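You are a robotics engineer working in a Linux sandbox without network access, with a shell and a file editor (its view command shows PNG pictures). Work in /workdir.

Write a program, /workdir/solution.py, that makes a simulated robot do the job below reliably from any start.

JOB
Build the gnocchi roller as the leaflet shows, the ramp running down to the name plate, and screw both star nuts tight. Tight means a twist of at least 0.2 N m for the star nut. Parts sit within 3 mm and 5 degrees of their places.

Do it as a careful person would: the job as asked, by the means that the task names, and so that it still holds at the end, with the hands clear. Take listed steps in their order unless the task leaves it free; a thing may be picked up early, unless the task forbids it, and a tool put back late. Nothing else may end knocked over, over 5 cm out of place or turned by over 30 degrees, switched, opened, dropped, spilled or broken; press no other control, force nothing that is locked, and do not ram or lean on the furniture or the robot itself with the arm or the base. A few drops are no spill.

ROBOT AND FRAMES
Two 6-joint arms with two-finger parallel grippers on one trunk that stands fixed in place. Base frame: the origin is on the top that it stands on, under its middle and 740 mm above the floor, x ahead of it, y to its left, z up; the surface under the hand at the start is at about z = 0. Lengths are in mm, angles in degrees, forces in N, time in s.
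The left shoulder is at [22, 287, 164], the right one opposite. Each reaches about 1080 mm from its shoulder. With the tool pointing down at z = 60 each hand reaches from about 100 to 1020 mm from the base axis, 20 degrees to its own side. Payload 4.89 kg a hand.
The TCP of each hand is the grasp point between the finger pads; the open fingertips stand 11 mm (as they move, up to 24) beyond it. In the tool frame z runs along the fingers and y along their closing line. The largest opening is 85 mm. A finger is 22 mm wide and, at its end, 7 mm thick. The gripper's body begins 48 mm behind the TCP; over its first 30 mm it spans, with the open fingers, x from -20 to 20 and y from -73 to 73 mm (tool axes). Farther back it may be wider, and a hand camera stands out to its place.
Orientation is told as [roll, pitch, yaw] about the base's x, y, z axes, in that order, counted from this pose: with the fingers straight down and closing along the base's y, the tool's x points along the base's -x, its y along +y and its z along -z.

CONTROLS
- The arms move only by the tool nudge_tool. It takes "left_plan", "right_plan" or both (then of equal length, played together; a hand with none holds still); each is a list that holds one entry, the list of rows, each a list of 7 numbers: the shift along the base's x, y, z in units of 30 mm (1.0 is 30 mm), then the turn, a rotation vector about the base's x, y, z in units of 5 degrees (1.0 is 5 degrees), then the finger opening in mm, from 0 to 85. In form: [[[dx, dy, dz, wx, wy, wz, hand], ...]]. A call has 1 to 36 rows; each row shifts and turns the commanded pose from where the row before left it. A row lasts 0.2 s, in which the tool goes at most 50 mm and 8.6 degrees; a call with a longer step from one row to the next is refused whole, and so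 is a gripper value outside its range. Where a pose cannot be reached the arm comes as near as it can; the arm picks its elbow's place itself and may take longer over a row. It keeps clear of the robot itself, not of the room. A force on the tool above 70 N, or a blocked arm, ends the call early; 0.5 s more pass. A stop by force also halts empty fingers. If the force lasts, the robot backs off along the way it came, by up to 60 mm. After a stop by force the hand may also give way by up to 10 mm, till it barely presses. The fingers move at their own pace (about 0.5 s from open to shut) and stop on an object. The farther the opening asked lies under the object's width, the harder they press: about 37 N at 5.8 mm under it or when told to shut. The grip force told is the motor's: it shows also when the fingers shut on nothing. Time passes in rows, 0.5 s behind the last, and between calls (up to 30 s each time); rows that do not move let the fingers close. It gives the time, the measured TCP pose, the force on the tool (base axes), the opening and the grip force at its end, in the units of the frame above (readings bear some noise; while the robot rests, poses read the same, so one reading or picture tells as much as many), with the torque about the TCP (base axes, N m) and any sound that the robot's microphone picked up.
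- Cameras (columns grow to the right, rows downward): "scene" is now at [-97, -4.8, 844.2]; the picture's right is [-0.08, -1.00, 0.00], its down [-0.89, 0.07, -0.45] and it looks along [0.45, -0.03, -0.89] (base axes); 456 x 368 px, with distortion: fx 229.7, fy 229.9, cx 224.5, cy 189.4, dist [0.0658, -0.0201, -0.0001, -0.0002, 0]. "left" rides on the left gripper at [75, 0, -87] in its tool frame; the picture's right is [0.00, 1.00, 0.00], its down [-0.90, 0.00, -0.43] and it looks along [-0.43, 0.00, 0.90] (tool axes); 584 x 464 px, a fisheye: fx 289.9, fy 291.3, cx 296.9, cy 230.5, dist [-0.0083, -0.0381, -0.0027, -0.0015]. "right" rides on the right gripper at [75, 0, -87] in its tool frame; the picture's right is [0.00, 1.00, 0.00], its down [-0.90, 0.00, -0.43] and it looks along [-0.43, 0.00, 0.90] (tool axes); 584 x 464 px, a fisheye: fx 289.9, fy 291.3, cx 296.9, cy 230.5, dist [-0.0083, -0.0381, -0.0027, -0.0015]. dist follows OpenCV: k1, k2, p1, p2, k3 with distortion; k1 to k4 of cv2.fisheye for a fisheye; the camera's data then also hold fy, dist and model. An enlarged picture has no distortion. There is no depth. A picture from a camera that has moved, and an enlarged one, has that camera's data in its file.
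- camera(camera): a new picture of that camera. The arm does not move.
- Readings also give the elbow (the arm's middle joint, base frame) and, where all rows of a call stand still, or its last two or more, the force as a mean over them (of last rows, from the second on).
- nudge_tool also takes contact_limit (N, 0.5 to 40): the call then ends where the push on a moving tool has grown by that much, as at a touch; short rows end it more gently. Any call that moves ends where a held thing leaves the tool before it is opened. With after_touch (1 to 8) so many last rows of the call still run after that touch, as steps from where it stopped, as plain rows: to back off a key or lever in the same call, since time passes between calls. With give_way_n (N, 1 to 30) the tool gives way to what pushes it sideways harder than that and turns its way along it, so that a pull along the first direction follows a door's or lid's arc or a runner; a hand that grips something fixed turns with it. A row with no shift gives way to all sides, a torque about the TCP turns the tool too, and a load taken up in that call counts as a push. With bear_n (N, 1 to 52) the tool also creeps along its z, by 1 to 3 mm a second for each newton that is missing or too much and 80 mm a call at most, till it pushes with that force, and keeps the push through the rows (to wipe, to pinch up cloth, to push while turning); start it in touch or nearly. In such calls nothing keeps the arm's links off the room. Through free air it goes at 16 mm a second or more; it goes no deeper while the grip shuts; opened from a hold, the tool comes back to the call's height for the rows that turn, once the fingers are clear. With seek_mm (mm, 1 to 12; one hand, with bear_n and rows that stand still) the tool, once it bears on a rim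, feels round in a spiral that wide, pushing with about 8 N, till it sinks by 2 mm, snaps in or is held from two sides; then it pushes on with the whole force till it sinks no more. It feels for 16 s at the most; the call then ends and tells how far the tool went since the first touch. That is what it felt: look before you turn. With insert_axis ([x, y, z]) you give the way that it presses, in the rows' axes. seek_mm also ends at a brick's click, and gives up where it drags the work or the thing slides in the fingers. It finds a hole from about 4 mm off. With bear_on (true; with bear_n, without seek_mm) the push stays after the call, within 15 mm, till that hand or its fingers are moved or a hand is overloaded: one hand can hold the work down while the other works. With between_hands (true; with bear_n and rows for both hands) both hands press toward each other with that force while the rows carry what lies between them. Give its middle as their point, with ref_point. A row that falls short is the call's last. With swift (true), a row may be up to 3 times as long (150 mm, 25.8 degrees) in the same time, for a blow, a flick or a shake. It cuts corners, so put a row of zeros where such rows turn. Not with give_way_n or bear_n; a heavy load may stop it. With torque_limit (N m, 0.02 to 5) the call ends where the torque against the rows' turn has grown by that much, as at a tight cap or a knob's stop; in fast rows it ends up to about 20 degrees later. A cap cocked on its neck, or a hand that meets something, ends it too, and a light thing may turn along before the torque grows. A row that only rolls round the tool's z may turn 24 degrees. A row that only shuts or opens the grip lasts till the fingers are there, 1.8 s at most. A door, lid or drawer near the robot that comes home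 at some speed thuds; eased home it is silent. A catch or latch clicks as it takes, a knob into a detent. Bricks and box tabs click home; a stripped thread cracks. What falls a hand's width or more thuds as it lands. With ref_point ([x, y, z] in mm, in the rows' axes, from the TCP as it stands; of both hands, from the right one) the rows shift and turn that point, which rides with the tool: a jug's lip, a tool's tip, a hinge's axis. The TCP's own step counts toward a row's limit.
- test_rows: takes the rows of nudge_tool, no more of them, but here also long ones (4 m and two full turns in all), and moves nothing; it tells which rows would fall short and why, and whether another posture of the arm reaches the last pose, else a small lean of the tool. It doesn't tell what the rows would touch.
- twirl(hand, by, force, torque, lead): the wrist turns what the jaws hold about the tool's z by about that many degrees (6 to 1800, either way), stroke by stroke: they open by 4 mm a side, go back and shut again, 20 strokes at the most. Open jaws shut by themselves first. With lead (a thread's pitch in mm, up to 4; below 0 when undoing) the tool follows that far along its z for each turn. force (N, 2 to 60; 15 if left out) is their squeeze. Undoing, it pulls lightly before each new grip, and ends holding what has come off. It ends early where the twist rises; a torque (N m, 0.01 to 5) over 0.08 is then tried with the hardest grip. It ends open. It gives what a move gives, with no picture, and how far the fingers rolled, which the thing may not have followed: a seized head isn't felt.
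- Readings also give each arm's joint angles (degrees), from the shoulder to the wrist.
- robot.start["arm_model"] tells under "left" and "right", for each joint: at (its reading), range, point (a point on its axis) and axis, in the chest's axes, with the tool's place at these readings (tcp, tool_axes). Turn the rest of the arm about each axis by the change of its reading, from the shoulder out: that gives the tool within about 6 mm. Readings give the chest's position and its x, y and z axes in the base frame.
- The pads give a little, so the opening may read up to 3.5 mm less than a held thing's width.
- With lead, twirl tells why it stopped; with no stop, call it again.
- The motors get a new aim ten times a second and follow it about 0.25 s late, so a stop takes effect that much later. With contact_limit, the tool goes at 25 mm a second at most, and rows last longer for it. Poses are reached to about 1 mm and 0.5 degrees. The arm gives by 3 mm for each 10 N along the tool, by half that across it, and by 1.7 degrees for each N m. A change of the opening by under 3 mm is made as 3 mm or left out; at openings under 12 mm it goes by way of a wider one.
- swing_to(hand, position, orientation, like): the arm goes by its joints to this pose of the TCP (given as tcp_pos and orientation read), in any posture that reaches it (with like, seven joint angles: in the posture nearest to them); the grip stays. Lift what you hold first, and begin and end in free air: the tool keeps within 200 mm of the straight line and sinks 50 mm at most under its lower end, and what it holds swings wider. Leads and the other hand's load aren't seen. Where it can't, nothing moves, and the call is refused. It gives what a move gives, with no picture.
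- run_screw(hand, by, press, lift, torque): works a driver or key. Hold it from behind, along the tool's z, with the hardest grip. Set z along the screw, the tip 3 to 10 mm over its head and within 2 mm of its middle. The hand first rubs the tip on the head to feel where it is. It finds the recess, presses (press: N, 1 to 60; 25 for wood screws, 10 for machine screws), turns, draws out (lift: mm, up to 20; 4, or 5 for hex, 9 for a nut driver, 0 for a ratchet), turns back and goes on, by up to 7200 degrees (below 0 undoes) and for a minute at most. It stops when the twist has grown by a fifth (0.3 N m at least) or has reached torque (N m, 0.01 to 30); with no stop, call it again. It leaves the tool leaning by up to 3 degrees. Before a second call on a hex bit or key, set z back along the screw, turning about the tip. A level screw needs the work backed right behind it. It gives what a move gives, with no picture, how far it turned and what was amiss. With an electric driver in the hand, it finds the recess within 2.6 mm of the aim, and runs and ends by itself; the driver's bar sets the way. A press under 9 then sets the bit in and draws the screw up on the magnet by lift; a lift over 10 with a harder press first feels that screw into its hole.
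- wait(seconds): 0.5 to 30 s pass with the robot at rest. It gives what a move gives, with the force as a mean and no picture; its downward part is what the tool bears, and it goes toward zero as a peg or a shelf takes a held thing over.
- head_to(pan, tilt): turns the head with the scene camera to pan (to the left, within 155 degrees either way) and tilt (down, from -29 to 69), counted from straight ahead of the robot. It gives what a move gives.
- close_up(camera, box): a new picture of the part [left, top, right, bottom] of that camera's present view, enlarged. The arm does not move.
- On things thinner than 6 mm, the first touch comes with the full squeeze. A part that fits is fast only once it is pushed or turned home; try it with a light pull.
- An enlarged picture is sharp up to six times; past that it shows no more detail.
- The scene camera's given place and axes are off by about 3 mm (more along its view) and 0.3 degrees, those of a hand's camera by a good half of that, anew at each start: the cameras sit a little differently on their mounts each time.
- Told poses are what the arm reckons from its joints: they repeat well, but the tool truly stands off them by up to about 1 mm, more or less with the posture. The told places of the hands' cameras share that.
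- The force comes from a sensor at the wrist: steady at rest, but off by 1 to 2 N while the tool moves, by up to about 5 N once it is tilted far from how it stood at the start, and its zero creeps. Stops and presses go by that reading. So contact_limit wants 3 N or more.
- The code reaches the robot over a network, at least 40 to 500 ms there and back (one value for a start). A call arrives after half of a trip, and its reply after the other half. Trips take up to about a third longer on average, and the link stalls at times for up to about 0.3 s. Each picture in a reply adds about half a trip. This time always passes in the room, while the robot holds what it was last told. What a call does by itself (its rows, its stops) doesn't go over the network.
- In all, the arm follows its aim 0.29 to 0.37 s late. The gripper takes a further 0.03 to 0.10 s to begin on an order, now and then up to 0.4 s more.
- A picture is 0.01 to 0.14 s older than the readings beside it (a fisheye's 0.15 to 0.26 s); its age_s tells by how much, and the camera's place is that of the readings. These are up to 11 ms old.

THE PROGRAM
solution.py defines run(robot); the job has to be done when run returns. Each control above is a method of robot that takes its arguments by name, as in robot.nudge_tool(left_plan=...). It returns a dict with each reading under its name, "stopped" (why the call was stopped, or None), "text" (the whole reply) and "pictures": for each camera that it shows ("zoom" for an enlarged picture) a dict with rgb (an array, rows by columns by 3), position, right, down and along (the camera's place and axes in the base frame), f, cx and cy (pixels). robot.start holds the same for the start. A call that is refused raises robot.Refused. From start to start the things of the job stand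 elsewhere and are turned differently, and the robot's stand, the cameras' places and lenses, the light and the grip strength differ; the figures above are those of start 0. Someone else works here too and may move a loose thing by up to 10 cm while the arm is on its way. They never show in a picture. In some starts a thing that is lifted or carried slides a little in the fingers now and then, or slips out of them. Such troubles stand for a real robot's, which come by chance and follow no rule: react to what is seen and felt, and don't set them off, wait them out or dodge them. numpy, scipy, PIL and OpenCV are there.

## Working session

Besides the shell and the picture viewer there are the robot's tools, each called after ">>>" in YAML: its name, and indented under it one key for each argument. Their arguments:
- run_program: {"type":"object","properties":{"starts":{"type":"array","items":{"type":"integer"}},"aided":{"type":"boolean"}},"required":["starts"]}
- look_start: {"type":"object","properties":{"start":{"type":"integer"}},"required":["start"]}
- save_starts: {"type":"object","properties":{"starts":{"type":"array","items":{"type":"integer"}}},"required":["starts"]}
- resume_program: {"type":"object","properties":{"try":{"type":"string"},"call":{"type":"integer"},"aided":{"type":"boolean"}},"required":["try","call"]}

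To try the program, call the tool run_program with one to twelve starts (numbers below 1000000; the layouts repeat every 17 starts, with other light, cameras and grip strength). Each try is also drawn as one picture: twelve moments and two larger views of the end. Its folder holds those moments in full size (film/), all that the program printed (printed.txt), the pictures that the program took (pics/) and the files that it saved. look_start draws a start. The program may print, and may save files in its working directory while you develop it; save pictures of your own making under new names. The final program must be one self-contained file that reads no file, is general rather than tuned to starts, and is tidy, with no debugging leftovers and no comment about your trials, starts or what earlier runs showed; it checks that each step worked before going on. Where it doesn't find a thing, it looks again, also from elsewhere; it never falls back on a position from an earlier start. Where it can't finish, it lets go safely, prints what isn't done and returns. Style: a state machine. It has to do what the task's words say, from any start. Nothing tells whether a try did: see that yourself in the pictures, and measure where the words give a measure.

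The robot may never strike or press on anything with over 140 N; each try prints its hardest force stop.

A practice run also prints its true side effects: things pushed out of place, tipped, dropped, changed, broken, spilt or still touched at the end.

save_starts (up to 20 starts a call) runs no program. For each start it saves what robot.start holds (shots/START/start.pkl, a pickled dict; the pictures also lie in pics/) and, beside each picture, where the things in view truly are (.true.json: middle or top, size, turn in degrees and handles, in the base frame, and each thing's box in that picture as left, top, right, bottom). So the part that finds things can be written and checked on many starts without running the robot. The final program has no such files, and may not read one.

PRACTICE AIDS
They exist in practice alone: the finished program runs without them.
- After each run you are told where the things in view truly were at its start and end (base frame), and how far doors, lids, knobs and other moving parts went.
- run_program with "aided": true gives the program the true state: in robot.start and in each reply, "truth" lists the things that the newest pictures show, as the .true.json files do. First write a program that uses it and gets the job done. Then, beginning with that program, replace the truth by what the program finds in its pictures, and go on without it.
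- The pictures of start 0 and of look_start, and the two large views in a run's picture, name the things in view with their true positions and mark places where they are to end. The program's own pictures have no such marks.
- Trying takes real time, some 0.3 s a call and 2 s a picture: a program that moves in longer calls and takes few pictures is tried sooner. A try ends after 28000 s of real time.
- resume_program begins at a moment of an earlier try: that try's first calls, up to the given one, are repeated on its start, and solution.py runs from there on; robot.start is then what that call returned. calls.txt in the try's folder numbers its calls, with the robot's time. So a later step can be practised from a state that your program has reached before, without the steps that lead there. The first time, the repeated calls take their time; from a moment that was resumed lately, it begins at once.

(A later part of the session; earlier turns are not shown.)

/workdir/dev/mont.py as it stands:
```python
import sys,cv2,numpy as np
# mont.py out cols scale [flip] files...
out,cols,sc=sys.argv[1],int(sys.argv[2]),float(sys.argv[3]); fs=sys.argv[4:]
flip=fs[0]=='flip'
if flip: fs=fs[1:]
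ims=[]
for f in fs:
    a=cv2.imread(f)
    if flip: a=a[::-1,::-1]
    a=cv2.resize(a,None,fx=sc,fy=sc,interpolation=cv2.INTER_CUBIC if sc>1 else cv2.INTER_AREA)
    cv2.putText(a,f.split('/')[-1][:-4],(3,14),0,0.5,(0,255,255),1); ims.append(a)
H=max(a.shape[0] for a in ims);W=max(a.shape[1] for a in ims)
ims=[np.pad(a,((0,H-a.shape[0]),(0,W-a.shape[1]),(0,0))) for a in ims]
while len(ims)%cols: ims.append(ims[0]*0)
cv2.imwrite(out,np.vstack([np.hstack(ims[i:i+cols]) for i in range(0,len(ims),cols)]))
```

>>> run_program:
  starts: [67,60,64,66,85,69,70,71]

```text
start 67: the program ran to its end; ended at 1075 s after 453 calls; force stops 0; side effects: none; picture: runs/029_start67/film.png
truly, at the start (base frame, mm): gnocchi roller base middle [445.0, 48.0, 61.0], turned 94.0 degrees; ridged ramp middle [390.0, -180.0, 28.0], turned -90.0 degrees; side frame middle [380.0, -325.0, 59.0], turned 90.0 degrees; side frame middle [380.0, -255.0, 59.0], turned 90.0 degrees; plain roller middle [400.0, 219.0, 34.0], turned 177.0 degrees; crank roller middle [439.0, 310.0, 30.0], turned 177.0 degrees; hopper middle [494.0, -324.0, 33.0], turned 108.0 degrees; dough pusher middle [546.0, 179.0, 46.0], turned 11.0 degrees; star nut middle [567.0, -230.0, 29.0], turned 100.0 degrees; star nut middle [532.0, 358.0, 37.0], turned 87.0 degrees; side frame board middle [450.0, -250.0, 19.0], turned 90.0 degrees; roller board middle [443.0, 287.0, 10.0], turned 87.0 degrees; gnocchi roller leaflet middle [178.0, 55.0, 133.0], turned 90.0 degrees
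truly, at the end (base frame, mm): gnocchi roller base middle [444.0, 47.0, 61.0], turned 94.0 degrees; ridged ramp middle [464.0, 49.0, 32.0], turned 94.0 degrees; side frame middle [426.0, 96.0, 63.0], turned 94.0 degrees; side frame middle [432.0, -2.0, 63.0], turned 94.0 degrees; plain roller middle [411.0, 45.0, 85.0], turned 94.0 degrees; crank roller middle [450.0, 74.0, 68.0], turned 93.0 degrees; hopper middle [430.0, 47.0, 122.0], turned 94.0 degrees; dough pusher middle [431.0, 46.0, 141.0], turned 94.0 degrees; star nut middle [426.0, 95.0, 131.0], turned -106.0 degrees; star nut middle [432.0, -3.0, 131.0], turned 138.0 degrees
Setback in INSERT: the arm fell short
The ramp is in place.
The first side frame is in place.
The second side frame is in place.
The plain roller is in place.
The crank roller is in place.
The hopper is in place.
The first star nut is in place.
The second star nut is in place.
The dough pusher is in place.
The gnocchi roller is built.

start 60: the program ran to its end; ended at 1120 s after 662 calls; force stops 0; side effects: none; picture: runs/029_start60/film.png
truly, at the start (base frame, mm): gnocchi roller base middle [325.0, 0.0, 61.0], turned 135.0 degrees; ridged ramp middle [438.0, -170.0, 28.0], turned -45.0 degrees; side frame middle [534.0, -279.0, 59.0], turned 135.0 degrees; side frame middle [484.0, -230.0, 59.0], turned 135.0 degrees; plain roller middle [130.0, 116.0, 34.0], turned -148.0 degrees; crank roller middle [110.0, 213.0, 30.0], turned -148.0 degrees; hopper middle [624.0, -107.0, 33.0], turned -154.0 degrees; dough pusher middle [184.0, 69.0, 30.0], turned 3.0 degrees; star nut middle [535.0, -61.0, 37.0], turned 135.0 degrees; star nut middle [158.0, 306.0, 37.0], turned 122.0 degrees; gnocchi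 roller leaflet middle [155.0, -237.0, 133.0], turned 130.0 degrees; side frame board middle [530.0, -177.0, 19.0], turned 135.0 degrees
truly, at the end (base frame, mm): gnocchi roller base middle [325.0, 0.0, 61.0], turned 135.0 degrees; ridged ramp middle [339.0, 14.0, 32.0], turned 135.0 degrees; side frame middle [280.0, 24.0, 63.0], turned 135.0 degrees; side frame middle [350.0, -45.0, 63.0], turned 135.0 degrees; plain roller middle [302.0, -23.0, 85.0], turned 135.0 degrees; crank roller middle [312.0, 23.0, 68.0], turned 135.0 degrees; hopper middle [314.0, -11.0, 122.0], turned -45.0 degrees; dough pusher middle [313.0, -11.0, 141.0], turned -45.0 degrees; star nut middle [349.0, -45.0, 131.0], turned 117.0 degrees; star nut middle [280.0, 24.0, 131.0], turned 112.0 degrees
The ramp is in place.
The first side frame is in place.
The second side frame is in place.
Setback in INSERT: the part stopped 22.6 mm above its place
The plain roller is in place.
The crank roller is in place.
Setback in GRASP: the fingers shut to 27 mm instead of 37
The hopper is in place.
The first star nut is in place.
The second star nut is in place.
The dough pusher is in place.
The gnocchi roller is built.

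start 64: the program ran to its end; ended at 1155 s after 448 calls; force stops 0; side effects: none; picture: runs/029_start64/film.png
truly, at the start (base frame, mm): gnocchi roller base middle [353.0, -15.0, 61.0], turned 138.0 degrees; ridged ramp middle [474.0, -205.0, 28.0], turned -45.0 degrees; side frame middle [569.0, -314.0, 59.0], turned 135.0 degrees; side frame middle [520.0, -265.0, 59.0], turned 135.0 degrees; plain roller middle [225.0, 89.0, 34.0], turned -127.0 degrees; crank roller middle [171.0, 171.0, 30.0], turned -127.0 degrees; hopper middle [651.0, -177.0, 33.0], turned 135.0 degrees; dough pusher middle [326.0, 163.0, 46.0], turned 54.0 degrees; star nut middle [573.0, -193.0, 29.0], turned 150.0 degrees; star nut middle [183.0, 275.0, 37.0], turned 143.0 degrees; gnocchi roller leaflet middle [179.0, -257.0, 133.0], turned 131.0 degrees; side frame board middle [566.0, -212.0, 19.0], turned 135.0 degrees
truly, at the end (base frame, mm): gnocchi roller base middle [353.0, -14.0, 61.0], turned 138.0 degrees; ridged ramp middle [366.0, 1.0, 32.0], turned 138.0 degrees; side frame middle [306.0, 7.0, 63.0], turned 138.0 degrees; side frame middle [379.0, -59.0, 63.0], turned 138.0 degrees; plain roller middle [329.0, -39.0, 85.0], turned 138.0 degrees; crank roller middle [338.0, 7.0, 68.0], turned 138.0 degrees; hopper middle [344.0, -26.0, 122.0], turned 138.0 degrees; dough pusher middle [344.0, -26.0, 141.0], turned -42.0 degrees; star nut middle [306.0, 7.0, 131.0], turned 121.0 degrees; star nut middle [379.0, -58.0, 131.0], turned 54.0 degrees
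The ramp is in place.
The first side frame is in place.
The second side frame is in place.
The plain roller is in place.
The crank roller is in place.
The hopper is in place.
The first star nut is in place.
The second star nut is in place.
The dough pusher is in place.
The gnocchi roller is built.

start 66: the program ran to its end; ended at 1421 s after 530 calls; force stops 0; side effects: none; picture: runs/029_start66/film.png
truly, at the start (base frame, mm): gnocchi roller base middle [430.0, 20.0, 61.0], turned 90.0 degrees; ridged ramp middle [393.0, -183.0, 28.0], turned -91.0 degrees; side frame middle [379.0, -328.0, 59.0], turned 89.0 degrees; side frame middle [381.0, -258.0, 59.0], turned 89.0 degrees; plain roller middle [373.0, 230.0, 34.0], turned 177.0 degrees; crank roller middle [412.0, 321.0, 30.0], turned 177.0 degrees; hopper middle [508.0, -327.0, 33.0], turned -100.0 degrees; dough pusher middle [422.0, 161.0, 30.0], turned 149.0 degrees; star nut middle [544.0, -169.0, 28.0], turned 100.0 degrees; star nut middle [560.0, 150.0, 12.0], turned -19.0 degrees; side frame board middle [451.0, -255.0, 19.0], turned 89.0 degrees; gnocchi roller leaflet middle [170.0, -62.0, 133.0], turned 92.0 degrees; roller board middle [416.0, 298.0, 10.0], turned 87.0 degrees
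truly, at the end (base frame, mm): gnocchi roller base middle [430.0, 20.0, 61.0], turned 90.0 degrees; ridged ramp middle [450.0, 20.0, 32.0], turned 90.0 degrees; side frame middle [414.0, 70.0, 63.0], turned 90.0 degrees; side frame middle [415.0, -28.0, 63.0], turned 90.0 degrees; plain roller middle [396.0, 21.0, 85.0], turned -90.0 degrees; crank roller middle [437.0, 46.0, 68.0], turned 90.0 degrees; hopper middle [416.0, 20.0, 122.0], turned -90.0 degrees; dough pusher middle [417.0, 20.0, 141.0], turned 90.0 degrees; star nut middle [415.0, 69.0, 131.0], turned 75.0 degrees; star nut middle [415.0, -29.0, 131.0], turned -52.0 degrees
The ramp is in place.
The first side frame is in place.
The second side frame is in place.
Setback in INSERT: the part stopped 26.1 mm above its place
The plain roller is in place.
The crank roller is in place.
The hopper is in place.
The first star nut is in place.
The second star nut is in place.
The dough pusher is in place.
The gnocchi roller is built.

start 85: the program ran to its end; ended at 1073 s after 425 calls; force stops 0; side effects: none; picture: runs/029_start85/film.png
truly, at the start (base frame, mm): gnocchi roller base middle [361.0, -35.0, 61.0], turned 135.0 degrees; ridged ramp middle [474.0, -205.0, 28.0], turned -45.0 degrees; side frame middle [569.0, -315.0, 59.0], turned 135.0 degrees; side frame middle [520.0, -265.0, 59.0], turned 135.0 degrees; plain roller middle [192.0, 65.0, 34.0], turned -128.0 degrees; crank roller middle [141.0, 149.0, 30.0], turned -128.0 degrees; hopper middle [651.0, -177.0, 33.0], turned 135.0 degrees; dough pusher middle [325.0, 124.0, 30.0], turned 177.0 degrees; star nut middle [547.0, -78.0, 29.0], turned -175.0 degrees; star nut middle [156.0, 253.0, 37.0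], turned 142.0 degrees; gnocchi roller leaflet middle [158.0, -244.0, 133.0], turned 134.0 degrees; side frame board middle [566.0, -212.0, 19.0], turned 135.0 degrees
truly, at the end (base frame, mm): gnocchi roller base middle [360.0, -35.0, 61.0], turned 135.0 degrees; ridged ramp middle [375.0, -21.0, 32.0], turned 134.0 degrees; side frame middle [316.0, -12.0, 63.0], turned 135.0 degrees; side frame middle [385.0, -81.0, 63.0], turned 135.0 degrees; plain roller middle [337.0, -59.0, 85.0], turned 135.0 degrees; crank roller middle [347.0, -13.0, 68.0], turned 135.0 degrees; hopper middle [350.0, -46.0, 122.0], turned 134.0 degrees; dough pusher middle [349.0, -46.0, 141.0], turned 134.0 degrees; star nut middle [315.0, -11.0, 131.0], turned 113.0 degrees; star nut middle [384.0, -81.0, 131.0], turned 110.0 degrees
The ramp is in place.
The first side frame is in place.
The second side frame is in place.
The plain roller is in place.
The crank roller is in place.
The hopper is in place.
The first star nut is in place.
The second star nut is in place.
The dough pusher is in place.
The gnocchi roller is built.

start 69: the program ran to its end; ended at 1266 s after 483 calls; force stops 0; side effects: none; picture: runs/029_start69/film.png
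truly, at the start (base frame, mm): gnocchi roller base middle [430.0, 20.0, 61.0], turned 90.0 degrees; ridged ramp middle [390.0, -180.0, 28.0], turned -90.0 degrees; side frame middle [380.0, -325.0, 59.0], turned 90.0 degrees; side frame middle [380.0, -255.0, 59.0], turned 90.0 degrees; plain roller middle [426.0, 190.0, 34.0], turned -161.0 degrees; crank roller middle [428.0, 288.0, 30.0], turned -161.0 degrees; hopper middle [566.0, -288.0, 33.0], turned 21.0 degrees; dough pusher middle [554.0, 161.0, 30.0], turned 43.0 degrees; star nut middle [554.0, -150.0, 29.0], turned 117.0 degrees; star nut middle [496.0, 368.0, 37.0], turned 109.0 degrees; roller board middle [440.0, 269.0, 10.0], turned 109.0 degrees; side frame board middle [450.0, -250.0, 19.0], turned 90.0 degrees; gnocchi roller leaflet middle [161.0, 48.0, 133.0], turned 90.0 degrees
truly, at the end (base frame, mm): gnocchi roller base middle [430.0, 20.0, 61.0], turned 90.0 degrees; ridged ramp middle [449.0, 20.0, 32.0], turned 90.0 degrees; side frame middle [415.0, 69.0, 63.0], turned 90.0 degrees; side frame middle [415.0, -30.0, 63.0], turned 90.0 degrees; plain roller middle [397.0, 20.0, 85.0], turned -90.0 degrees; crank roller middle [437.0, 45.0, 68.0], turned 90.0 degrees; hopper middle [416.0, 20.0, 122.0], turned 90.0 degrees; dough pusher middle [416.0, 20.0, 141.0], turned 90.0 degrees; star nut middle [415.0, 69.0, 131.0], turned -108.0 degrees; star nut middle [415.0, -29.0, 131.0], turned 139.0 degrees
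Setback in INSERT: the part stopped 14.5 mm above its place
The ramp is in place.
The first side frame is in place.
The second side frame is in place.
The plain roller is in place.
Setback in CARRY: stopped in row 10 (right hand): the held thing left the tool; the commanded pose is now the measured one
The crank roller is in place.
The hopper is in place.
The first star nut is in place.
The second star nut is in place.
The dough pusher is in place.
The gnocchi roller is built.

start 70: the program ran to its end; ended at 1544 s after 543 calls; force stops 0; side effects: none; picture: runs/029_start70/film.png
truly, at the start (base frame, mm): gnocchi roller base middle [364.0, 45.0, 61.0], turned 49.0 degrees; ridged ramp middle [148.0, -50.0, 28.0], turned -135.0 degrees; side frame middle [39.0, -145.0, 59.0], turned 45.0 degrees; side frame middle [88.0, -95.0, 59.0], turned 45.0 degrees; plain roller middle [424.0, 247.0, 34.0], turned 134.0 degrees; crank roller middle [514.0, 286.0, 30.0], turned 134.0 degrees; hopper middle [138.0, -248.0, 33.0], turned 41.0 degrees; dough pusher middle [519.0, 151.0, 46.0], turned 44.0 degrees; star nut middle [257.0, -146.0, 37.0], turned 45.0 degrees; star nut middle [615.0, 258.0, 37.0], turned 44.0 degrees; roller board middle [502.0, 267.0, 10.0], turned 44.0 degrees; gnocchi roller leaflet middle [184.0, 239.0, 133.0], turned 60.0 degrees
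truly, at the end (base frame, mm): gnocchi roller base middle [364.0, 45.0, 61.0], turned 49.0 degrees; ridged ramp middle [378.0, 32.0, 32.0], turned 49.0 degrees; side frame middle [385.0, 92.0, 63.0], turned 49.0 degrees; side frame middle [321.0, 17.0, 63.0], turned 49.0 degrees; plain roller middle [338.0, 67.0, 85.0], turned -131.0 degrees; crank roller middle [385.0, 59.0, 68.0], turned 49.0 degrees; hopper middle [352.0, 54.0, 122.0], turned 50.0 degrees; dough pusher middle [352.0, 54.0, 141.0], turned 49.0 degrees; star nut middle [320.0, 17.0, 131.0], turned 34.0 degrees; star nut middle [384.0, 91.0, 131.0], turned 95.0 degrees
The ramp is in place.
The first side frame is in place.
The second side frame is in place.
Setback in CARRY: stopped in row 4 (left hand): the held thing left the tool; the commanded pose is now the measured one
The plain roller is in place.
The crank roller is in place.
The hopper is in place.
Setback in GRASP: the fingers shut to 16 mm instead of 26
The first star nut is in place.
The second star nut is in place.
The dough pusher is in place.
The gnocchi roller is built.

start 71: the program ran to its end; ended at 1311 s after 555 calls; force stops 0; side effects: none; picture: runs/029_start71/film.png
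truly, at the start (base frame, mm): gnocchi roller base middle [433.0, 53.0, 61.0], turned 91.0 degrees; ridged ramp middle [390.0, -180.0, 28.0], turned -90.0 degrees; side frame middle [380.0, -325.0, 59.0], turned 90.0 degrees; side frame middle [380.0, -255.0, 59.0], turned 90.0 degrees; plain roller middle [428.0, 223.0, 34.0], turned 174.0 degrees; crank roller middle [472.0, 311.0, 30.0], turned 174.0 degrees; hopper middle [522.0, -313.0, 33.0], turned 166.0 degrees; dough pusher middle [563.0, 211.0, 46.0], turned 84.0 degrees; star nut middle [549.0, -114.0, 11.0], turned 34.0 degrees; star nut middle [567.0, 354.0, 37.0], turned 84.0 degrees; side frame board middle [450.0, -250.0, 19.0], turned 90.0 degrees; roller board middle [475.0, 288.0, 10.0], turned 84.0 degrees
truly, at the end (base frame, mm): gnocchi roller base middle [433.0, 53.0, 61.0], turned 91.0 degrees; ridged ramp middle [455.0, 53.0, 45.0], turned 92.0 degrees; side frame middle [417.0, 101.0, 63.0], turned 92.0 degrees; side frame middle [420.0, 3.0, 63.0], turned 91.0 degrees; plain roller middle [400.0, 52.0, 85.0], turned 91.0 degrees; crank roller middle [440.0, 78.0, 68.0], turned 92.0 degrees; hopper middle [419.0, 52.0, 122.0], turned -88.0 degrees; dough pusher middle [418.0, 51.0, 141.0], turned 92.0 degrees; star nut middle [417.0, 101.0, 131.0], turned -162.0 degrees; star nut middle [419.0, 3.0, 131.0], turned 8.0 degrees
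The ramp is in place.
Setback in CARRY: stopped in row 4 (right hand): the held thing left the tool; the commanded pose is now the measured one
Setback in INSERT: the part has left the fingers
The first side frame is in place.
The second side frame is in place.
The plain roller is in place.
The crank roller is in place.
The hopper is in place.
Setback in GRASP: the fingers shut to 16 mm instead of 26
The first star nut is in place.
The second star nut is in place.
The dough pusher is in place.
The gnocchi roller is built.
```

```bash
cd /workdir; cat dev/lg.sh; sed -n 1,150p runs/029_start71/log.txt | cut -c1-220
```

```text
#!/bin/bash
# lg.sh run from-pattern count
sed -e "s/{'stopped in row.*} \[/[/" -e 's/the force on the tool changed by as much as was asked[^[]*/touch /' /workdir/runs/$1/log.txt | grep -v "missing \[\]" | sed -n "/$2/,\$p" | head -n ${3:-40} | cut -c1-190
START t=0 cpu=1 wall=01:03:47 call~0 ramp
   note leaflet [173.6 -9.4 -1.0] tilt1 yaw89 m0.79 
   note base [436.4 49.5 -2.6] tilt0 yaw91 m0.83 
CALIBRATE t=9 cpu=7 wall=01:04:08 call~13 ramp
   see d001 base d [-2.6 3.2 1.6 0.3 -0.3 0.1] m0.89 e0.85 c0.99 s1.00
   see d002 base d [1.2 0.5 -0.5 -0.0 0.2 -0.1] m0.88 e0.84 c0.99 s1.00
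   see d003 base d [1.3 0.3 1.0 0.0 0.0 -0.0] m0.92 e0.89 c0.99 s1.00
   see d004 base d [-2.1 0.6 0.4 0.0 -0.0 0.0] m0.92 e0.89 c0.99 s1.00
   note leaflet [171.6 -6.5 0.0] tilt1 yaw89 m0.79 
   note ramp [390.6 -180.4 14.1] tilt1 yaw-90 m0.85 
   note side frame [380.0 -325.3 15.5] tilt0 yaw90 m0.70 
   note side frame [380.4 -255.4 15.4] tilt0 yaw90 m0.76 
   note crank roller [496.3 291.8 31.9] tilt78 yaw174 m0.78 
   note plain roller [428.1 223.0 32.7] tilt0 yaw174 m0.77 
   note hopper [522.0 -312.5 15.2] tilt1 yaw166 m0.87 
   note dough pusher [562.6 210.8 15.2] tilt0 yaw84 m0.77 
   note star nut [549.2 -91.8 8.8] tilt83 yaw-1 m0.77 
   note star nut [568.0 354.5 15.3] tilt0 yaw28 m0.81 
   d005 missing []
  corr [-0.5 0.8 -2.1 -0.3 -1.4 0.3] [-0.1 0.4 1.0 -0.1 -0.0 -0.0] [-0.3 -1.3 0.6 0.6 -0.1 -0.0] base [433.4 52.4 0.0] tilt0 yaw91
CHOOSE t=53 cpu=44 wall=01:06:41 call~36 ramp
  plan MOUNT right c3.9 w 54 open 59 72 lean 1>0 from [390.6 -180.4 14.1] tilt1 yaw-90 to [453.3 52.9 20.0] tilt0 yaw91
APPROACH t=53 cpu=44 wall=01:07:04 call~40 ramp
   see d006 ramp d [-0.1 -0.1 0.7 -0.1 -0.1 -0.2] m0.82 e0.77 c0.93 s0.88
   see d007 ramp d [0.5 0.3 0.2 -0.0 -1.7 0.3] m0.87 e0.83 c0.94 s0.88
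GRASP t=95 cpu=45 wall=01:07:16 call~45 ramp
  gap 54.1
CARRY t=107 cpu=45 wall=01:07:26 call~51 ramp
INSERT t=120 cpu=46 wall=01:07:44 call~54 ramp
   hold d008 [-0.8 0.0 2.7 0.2 -0.1 0.0] m0.76 e0.71 c0.87 s0.67 gap 54.1
   base d009 [0.2 0.5 -0.6 0.1 -0.0 -0.0] m0.81 s0.42 to go [0.7 0.5 -126.1 -0.4 0.2 0.1]
   hold d010 [2.1 -0.1 -1.0 -0.1 -3.1 -0.1] m0.75 e0.69 c0.88 s0.64 gap 54.1
   base d011 [-0.1 0.3 0.7 -0.1 0.0 0.0] m0.90 s0.34 to go [-3.9 -0.3 -22.2 0.3 -3.0 -0.4]
   hold d012 [0.4 0.0 -0.0 -0.1 -0.0 0.1] m0.75 e0.70 c0.88 s0.64 gap 54.1
   base d013 [0.0 -0.3 -0.0 -0.1 -0.0 0.0] m0.90 s0.39 to go [0.1 -0.1 -22.8 -0.1 -0.1 -0.2]
    ! nudge_tool row 9 (right hand): touch  [442.5 52.7 50.0] F [0.2 0.7 -1.0] T [-0.09, 0.02, 0.01] gap 54.1
    feel short by [-1.7 -0.0 2.3]
RELEASE t=146 cpu=46 wall=01:08:20 call~70 ramp
VERIFY t=151 cpu=47 wall=01:08:25 call~72 ramp
   seated d014 True off [3.3 1.6 0.3] m0.78 s1.00 base [0.1 -0.2 0.2 0.4 -0.0 -0.1]
   seated d015 True off [1.1 3.7 5.6] m0.75 s0.98 base [-0.1 -0.2 0.3 -0.5 0.1 0.1]
   seated d016 True off [0.3 0.1 3.3] m0.76 s1.00 base [0.2 -0.0 -0.3 0.2 0.0 0.0]
SURVEY t=162 cpu=48 wall=01:08:36 call~79 first side frame
   d017 missing []
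CHOOSE t=167 cpu=51 wall=01:08:48 call~89 first side frame
  plan MOUNT right c1.5 w 16 open 34 34 lean 0>0 from [380.2 -255.5 16.6] tilt0 yaw90 to [419.5 3.4 20.4] tilt0 yaw91
APPROACH t=167 cpu=52 wall=01:08:54 call~97 first side frame
   see d018 side frame d [-0.3 0.1 0.2 -0.2 -0.2 0.1] m0.81 e0.79 c0.84 s1.00
   see d019 side frame d [0.3 0.2 -0.0 0.1 0.1 -0.0] m0.86 e0.87 c0.84 s1.00
GRASP t=186 cpu=59 wall=01:09:13 call~102 first side frame
  gap 16.0
CARRY t=198 cpu=59 wall=01:09:21 call~106 first side frame
    ! nudge_tool row 4 (right hand): the held thing left the tool  [388.2 -203.0 147.5] F [0.3 0.1 -0.2] T [0.0, 0.01, 0.0] gap 6.4
  SETBACK stopped in row 4 (right hand): the held thing left the tool; the commanded pose is now the measured one
RECOVER t=202 cpu=59 wall=01:09:28 call~108 first side frame
SURVEY t=207 cpu=59 wall=01:09:32 call~110 first side frame
   note side frame [381.8 -255.6 13.6] tilt0 yaw90 m0.80 moved 77
   d020 missing []
CHOOSE t=212 cpu=68 wall=01:09:55 call~120 first side frame
  plan MOUNT left c1.6 w 16 open 34 34 lean 0>0 from [381.8 -255.6 13.6] tilt0 yaw90 to [419.5 3.4 20.4] tilt0 yaw91
APPROACH t=212 cpu=69 wall=01:10:04 call~128 first side frame
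   see d021 side frame d [-1.8 0.6 3.3 0.0 -0.1 -0.2] m0.79 e0.76 c0.87 s1.00
   see d022 side frame d [0.1 0.1 0.1 0.1 -0.2 0.1] m0.85 e0.85 c0.85 s1.00
GRASP t=238 cpu=76 wall=01:10:25 call~133 first side frame
  gap 16.0
CARRY t=255 cpu=76 wall=01:10:37 call~140 first side frame
INSERT t=261 cpu=76 wall=01:10:47 call~142 first side frame
   hold d023 [0.2 -0.3 0.0 -0.1 0.2 -0.1] m0.91 e0.95 c0.82 s0.60 gap 16.0
   base d024 [-0.0 -0.3 -0.3 -0.4 -0.1 -0.2] m0.80 s0.72 to go [0.1 0.4 -128.3 0.2 -0.3 0.1]
   hold d025 [-0.1 0.1 -0.2 0.0 -0.0 0.1] m0.91 e0.95 c0.83 s0.59 gap 16.0
   base d026 [-0.1 0.2 0.2 0.2 0.0 0.1] m0.78 s0.73 to go [0.3 -0.8 -110.8 0.3 -0.2 0.3]
    ! nudge_tool row 23 (left hand): the held thing left the tool  [420.5 3.5 148.8] F [-0.2 0.4 0.5] T [-0.05, -0.02, -0.02] gap 6.1
    feel short by [0.7 0.1 54.5]
  SETBACK the part has left the fingers
RECOVER t=276 cpu=77 wall=01:11:13 call~150 first side frame
VERIFY t=281 cpu=77 wall=01:11:19 call~152 first side frame
   seated d027 True off [0.4 0.7 0.2] m0.86 s0.99 base [-0.2 -0.1 0.1 0.1 -0.1 0.1]
SURVEY t=281 cpu=78 wall=01:11:20 call~153 second side frame
   d028 missing []
CHOOSE t=286 cpu=81 wall=01:11:33 call~163 second side frame
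  plan MOUNT right c1.6 w 16 open 34 34 lean 0>0 from [379.8 -325.5 16.4] tilt0 yaw90 to [417.2 101.0 20.4] tilt0 yaw92
APPROACH t=286 cpu=82 wall=01:11:37 call~167 second side frame
   see d029 side frame d [0.1 0.2 0.7 -0.4 0.1 -0.1] m0.87 e0.88 c0.83 s1.00
   see d030 side frame d [-0.0 -0.3 -0.3 0.0 0.1 -0.0] m0.88 e0.92 c0.80 s1.00
GRASP t=301 cpu=82 wall=01:11:46 call~172 second side frame
  gap 16.0
CARRY t=315 cpu=82 wall=01:11:57 call~179 second side frame
INSERT t=323 cpu=83 wall=01:12:11 call~181 second side frame
   hold d031 [-0.5 0.0 0.1 0.2 0.2 0.2] m0.88 e0.96 c0.70 s0.60 gap 16.0
   base d032 [-0.4 -0.1 -0.6 0.1 0.0 0.0] m0.74 s0.73 to go [-0.4 -0.5 -128.5 -0.2 -0.1 -0.1]
   hold d033 [0.2 -0.1 -0.4 -0.0 0.0 -0.1] m0.89 e0.96 c0.75 s0.58 gap 16.0
   base d034 [0.1 0.0 0.3 0.0 -0.0 -0.1] m0.73 s0.73 to go [-0.2 -0.7 -111.3 -0.2 -0.0 -0.2]
    ! nudge_tool row 13 (right hand): touch  [418.2 100.7 97.7] F [0.9 -0.5 -2.1] T [0.08, 0.13, 0.0] gap 16.0
    feel short by [0.5 -0.0 3.9]
RELEASE t=344 cpu=84 wall=01:12:47 call~190 second side frame
VERIFY t=349 cpu=84 wall=01:12:52 call~192 second side frame
   seated d035 True off [0.2 0.4 0.3] m0.88 s0.97 base [0.3 -0.2 0.4 -0.1 0.1 -0.1]
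SURVEY t=349 cpu=84 wall=01:12:54 call~193 plain roller
   d036 missing []
CHOOSE t=355 cpu=88 wall=01:13:07 call~203 plain roller
  plan MOUNT left c0.4 w 35.4 open 53 53 lean 0>0 from [428.1 223.0 32.7] tilt0 yaw174 to [400.5 51.8 85.5] tilt0 yaw91
APPROACH t=355 cpu=88 wall=01:13:12 call~207 plain roller
   see d037 plain roller d [-0.3 -0.4 0.8 -0.0 -0.5 -0.5] m0.82 e0.77 c0.94 s1.00
   see d038 plain roller d [-0.3 0.1 0.3 0.0 0.0 0.2] m0.79 e0.72 c0.95 s1.00
GRASP t=371 cpu=90 wall=01:13:23 call~212 plain roller
  gap 35.2
CARRY t=381 cpu=90 wall=01:13:30 call~216 plain roller
INSERT t=388 cpu=90 wall=01:13:39 call~218 plain roller
   hold d039 [-1.2 -0.5 0.4 0.1 -0.3 0.0] m0.67 e0.73 c0.55 s0.67 gap 35.2
   base d040 [-0.2 0.8 -0.2 -0.0 -0.1 0.0] m0.82 s0.53 to go [-0.4 1.1 -81.2 0.4 0.2 -0.1]
   hold d041 [-0.1 0.3 -0.1 0.0 -0.2 0.1] m0.67 e0.73 c0.52 s0.66 gap 35.2
   base d042 [0.1 -0.2 0.2 0.0 0.1 -0.0] m0.83 s0.56 to go [0.3 0.4 -48.1 -0.0 0.2 0.0]
    ! nudge_tool row 20 (left hand): touch  [400.5 52.8 100.3] F [-0.6 -0.3 -0.1] T [0.07, -0.04, -0.01] gap 35.2
    feel short by [0.3 -0.0 2.3]
RELEASE t=408 cpu=91 wall=01:14:04 call~229 plain roller
VERIFY t=412 cpu=91 wall=01:14:09 call~231 plain roller
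   seated d043 True off [1.0 0.7 0.3] m0.79 s0.72 base [0.3 0.2 0.0 -0.0 -0.0 0.0]
SURVEY t=412 cpu=92 wall=01:14:10 call~232 crank roller
   d044 missing []
CHOOSE t=418 cpu=95 wall=01:14:23 call~242 crank roller
  plan MOUNT left c8.1 w 35.4 open 53 53 lean 13>45 from [495.3 291.6 33.6] tilt78 yaw174 to [436.6 52.9 85.4] tilt20 yaw91
APPROACH t=418 cpu=98 wall=01:14:30 call~244 crank roller
   see d045 crank roller d [-0.2 -0.4 -0.1 -1.5 0.3 -0.2] m0.82 e0.76 c0.95 s1.00
   see d046 crank roller d [-0.2 -0.0 0.2 0.5 -0.0 0.2] m0.79 e0.74 c0.90 s1.00
GRASP t=435 cpu=99 wall=01:14:39 call~249 crank roller
  gap 35.2
CARRY t=444 cpu=99 wall=01:14:46 call~253 crank roller
INSERT t=453 cpu=99 wall=01:14:57 call~255 crank roller
   hold d047 [-0.4 -0.2 -0.1 -0.5 0.0 0.2] m0.73 e0.75 c0.69 s0.78 gap 35.2
   base d048 [-0.2 -1.1 -0.3 -0.0 0.0 0.1] m0.75 s0.74 to go [0.9 1.1 -81.1 0.0 0.6 0.2]
   hold d049 [0.4 -0.2 -0.6 -0.3 0.2 -0.1] m0.71 e0.72 c0.67 s0.78 gap 35.2
   base d050 [0.3 -0.1 0.3 -0.0 0.0 0.1] m0.73 s0.60 to go [-0.5 0.4 -47.9 -0.2 0.3 0.3]
    ! nudge_tool row 19 (left hand): touch  [449.6 65.8 97.4] F [0.4 -2.0 -0.4] T [0.26, 0.17, -0.19] gap 35.2
    feel short by [-0.6 0.4 3.2]
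RELEASE t=469 cpu=101 wall=01:15:21 call~264 crank roller
VERIFY t=474 cpu=101 wall=01:15:26 call~266 crank roller
   seated d051 True off [0.4 0.3 0.3] m0.73 s0.76 base [-0.1 1.0 -0.7 0.2 -0.0 0.1]
SURVEY t=474 cpu=102 wall=01:15:28 call~267 hopper
   d052 missing []
CHOOSE t=480 cpu=104 wall=01:15:40 call~277 hopper
  plan MOUNT right c1.4 w 36.8 open 55 55 lean 0>0 from [522.9 -313.5 15.6] tilt0 yaw166 to [418.5 52.4 104.7] tilt0 yaw-88
APPROACH t=480 cpu=105 wall=01:15:44 call~281 hopper
   see d053 hopper d [-1.4 0.6 1.6 0.8 0.6 0.1] m0.91 e0.91 c0.93 s1.00
   see d054 hopper d [0.4 -0.1 -0.3 -0.4 -0.1 0.1] m0.92 e0.92 c0.94 s1.00
GRASP t=495 cpu=105 wall=01:15:52 call~286 hopper
  gap 36.8
CARRY t=508 cpu=105 wall=01:16:02 call~293 hopper
INSERT t=516 cpu=105 wall=01:16:11 call~295 hopper
   hold d055 [-0.4 0.3 0.4 0.5 0.0 0.1] m0.88 e0.88 c0.88 s0.67 gap 36.8
   base d056 [-0.1 -0.2 0.7 -0.1 0.0 -0.1] m0.80 s0.39 to go [0.7 0.1 -42.2 -0.3 0.4 0.1]
```

```bash
cd /workdir && rm -f view/a.png; P=runs/029_start71; python3 dev/mont.py view/a.png 3 0.85 $P/d007* $P/d008* $P/d012* $P/d014* $P/d015* $P/d016*
```

```text
(no output)
```

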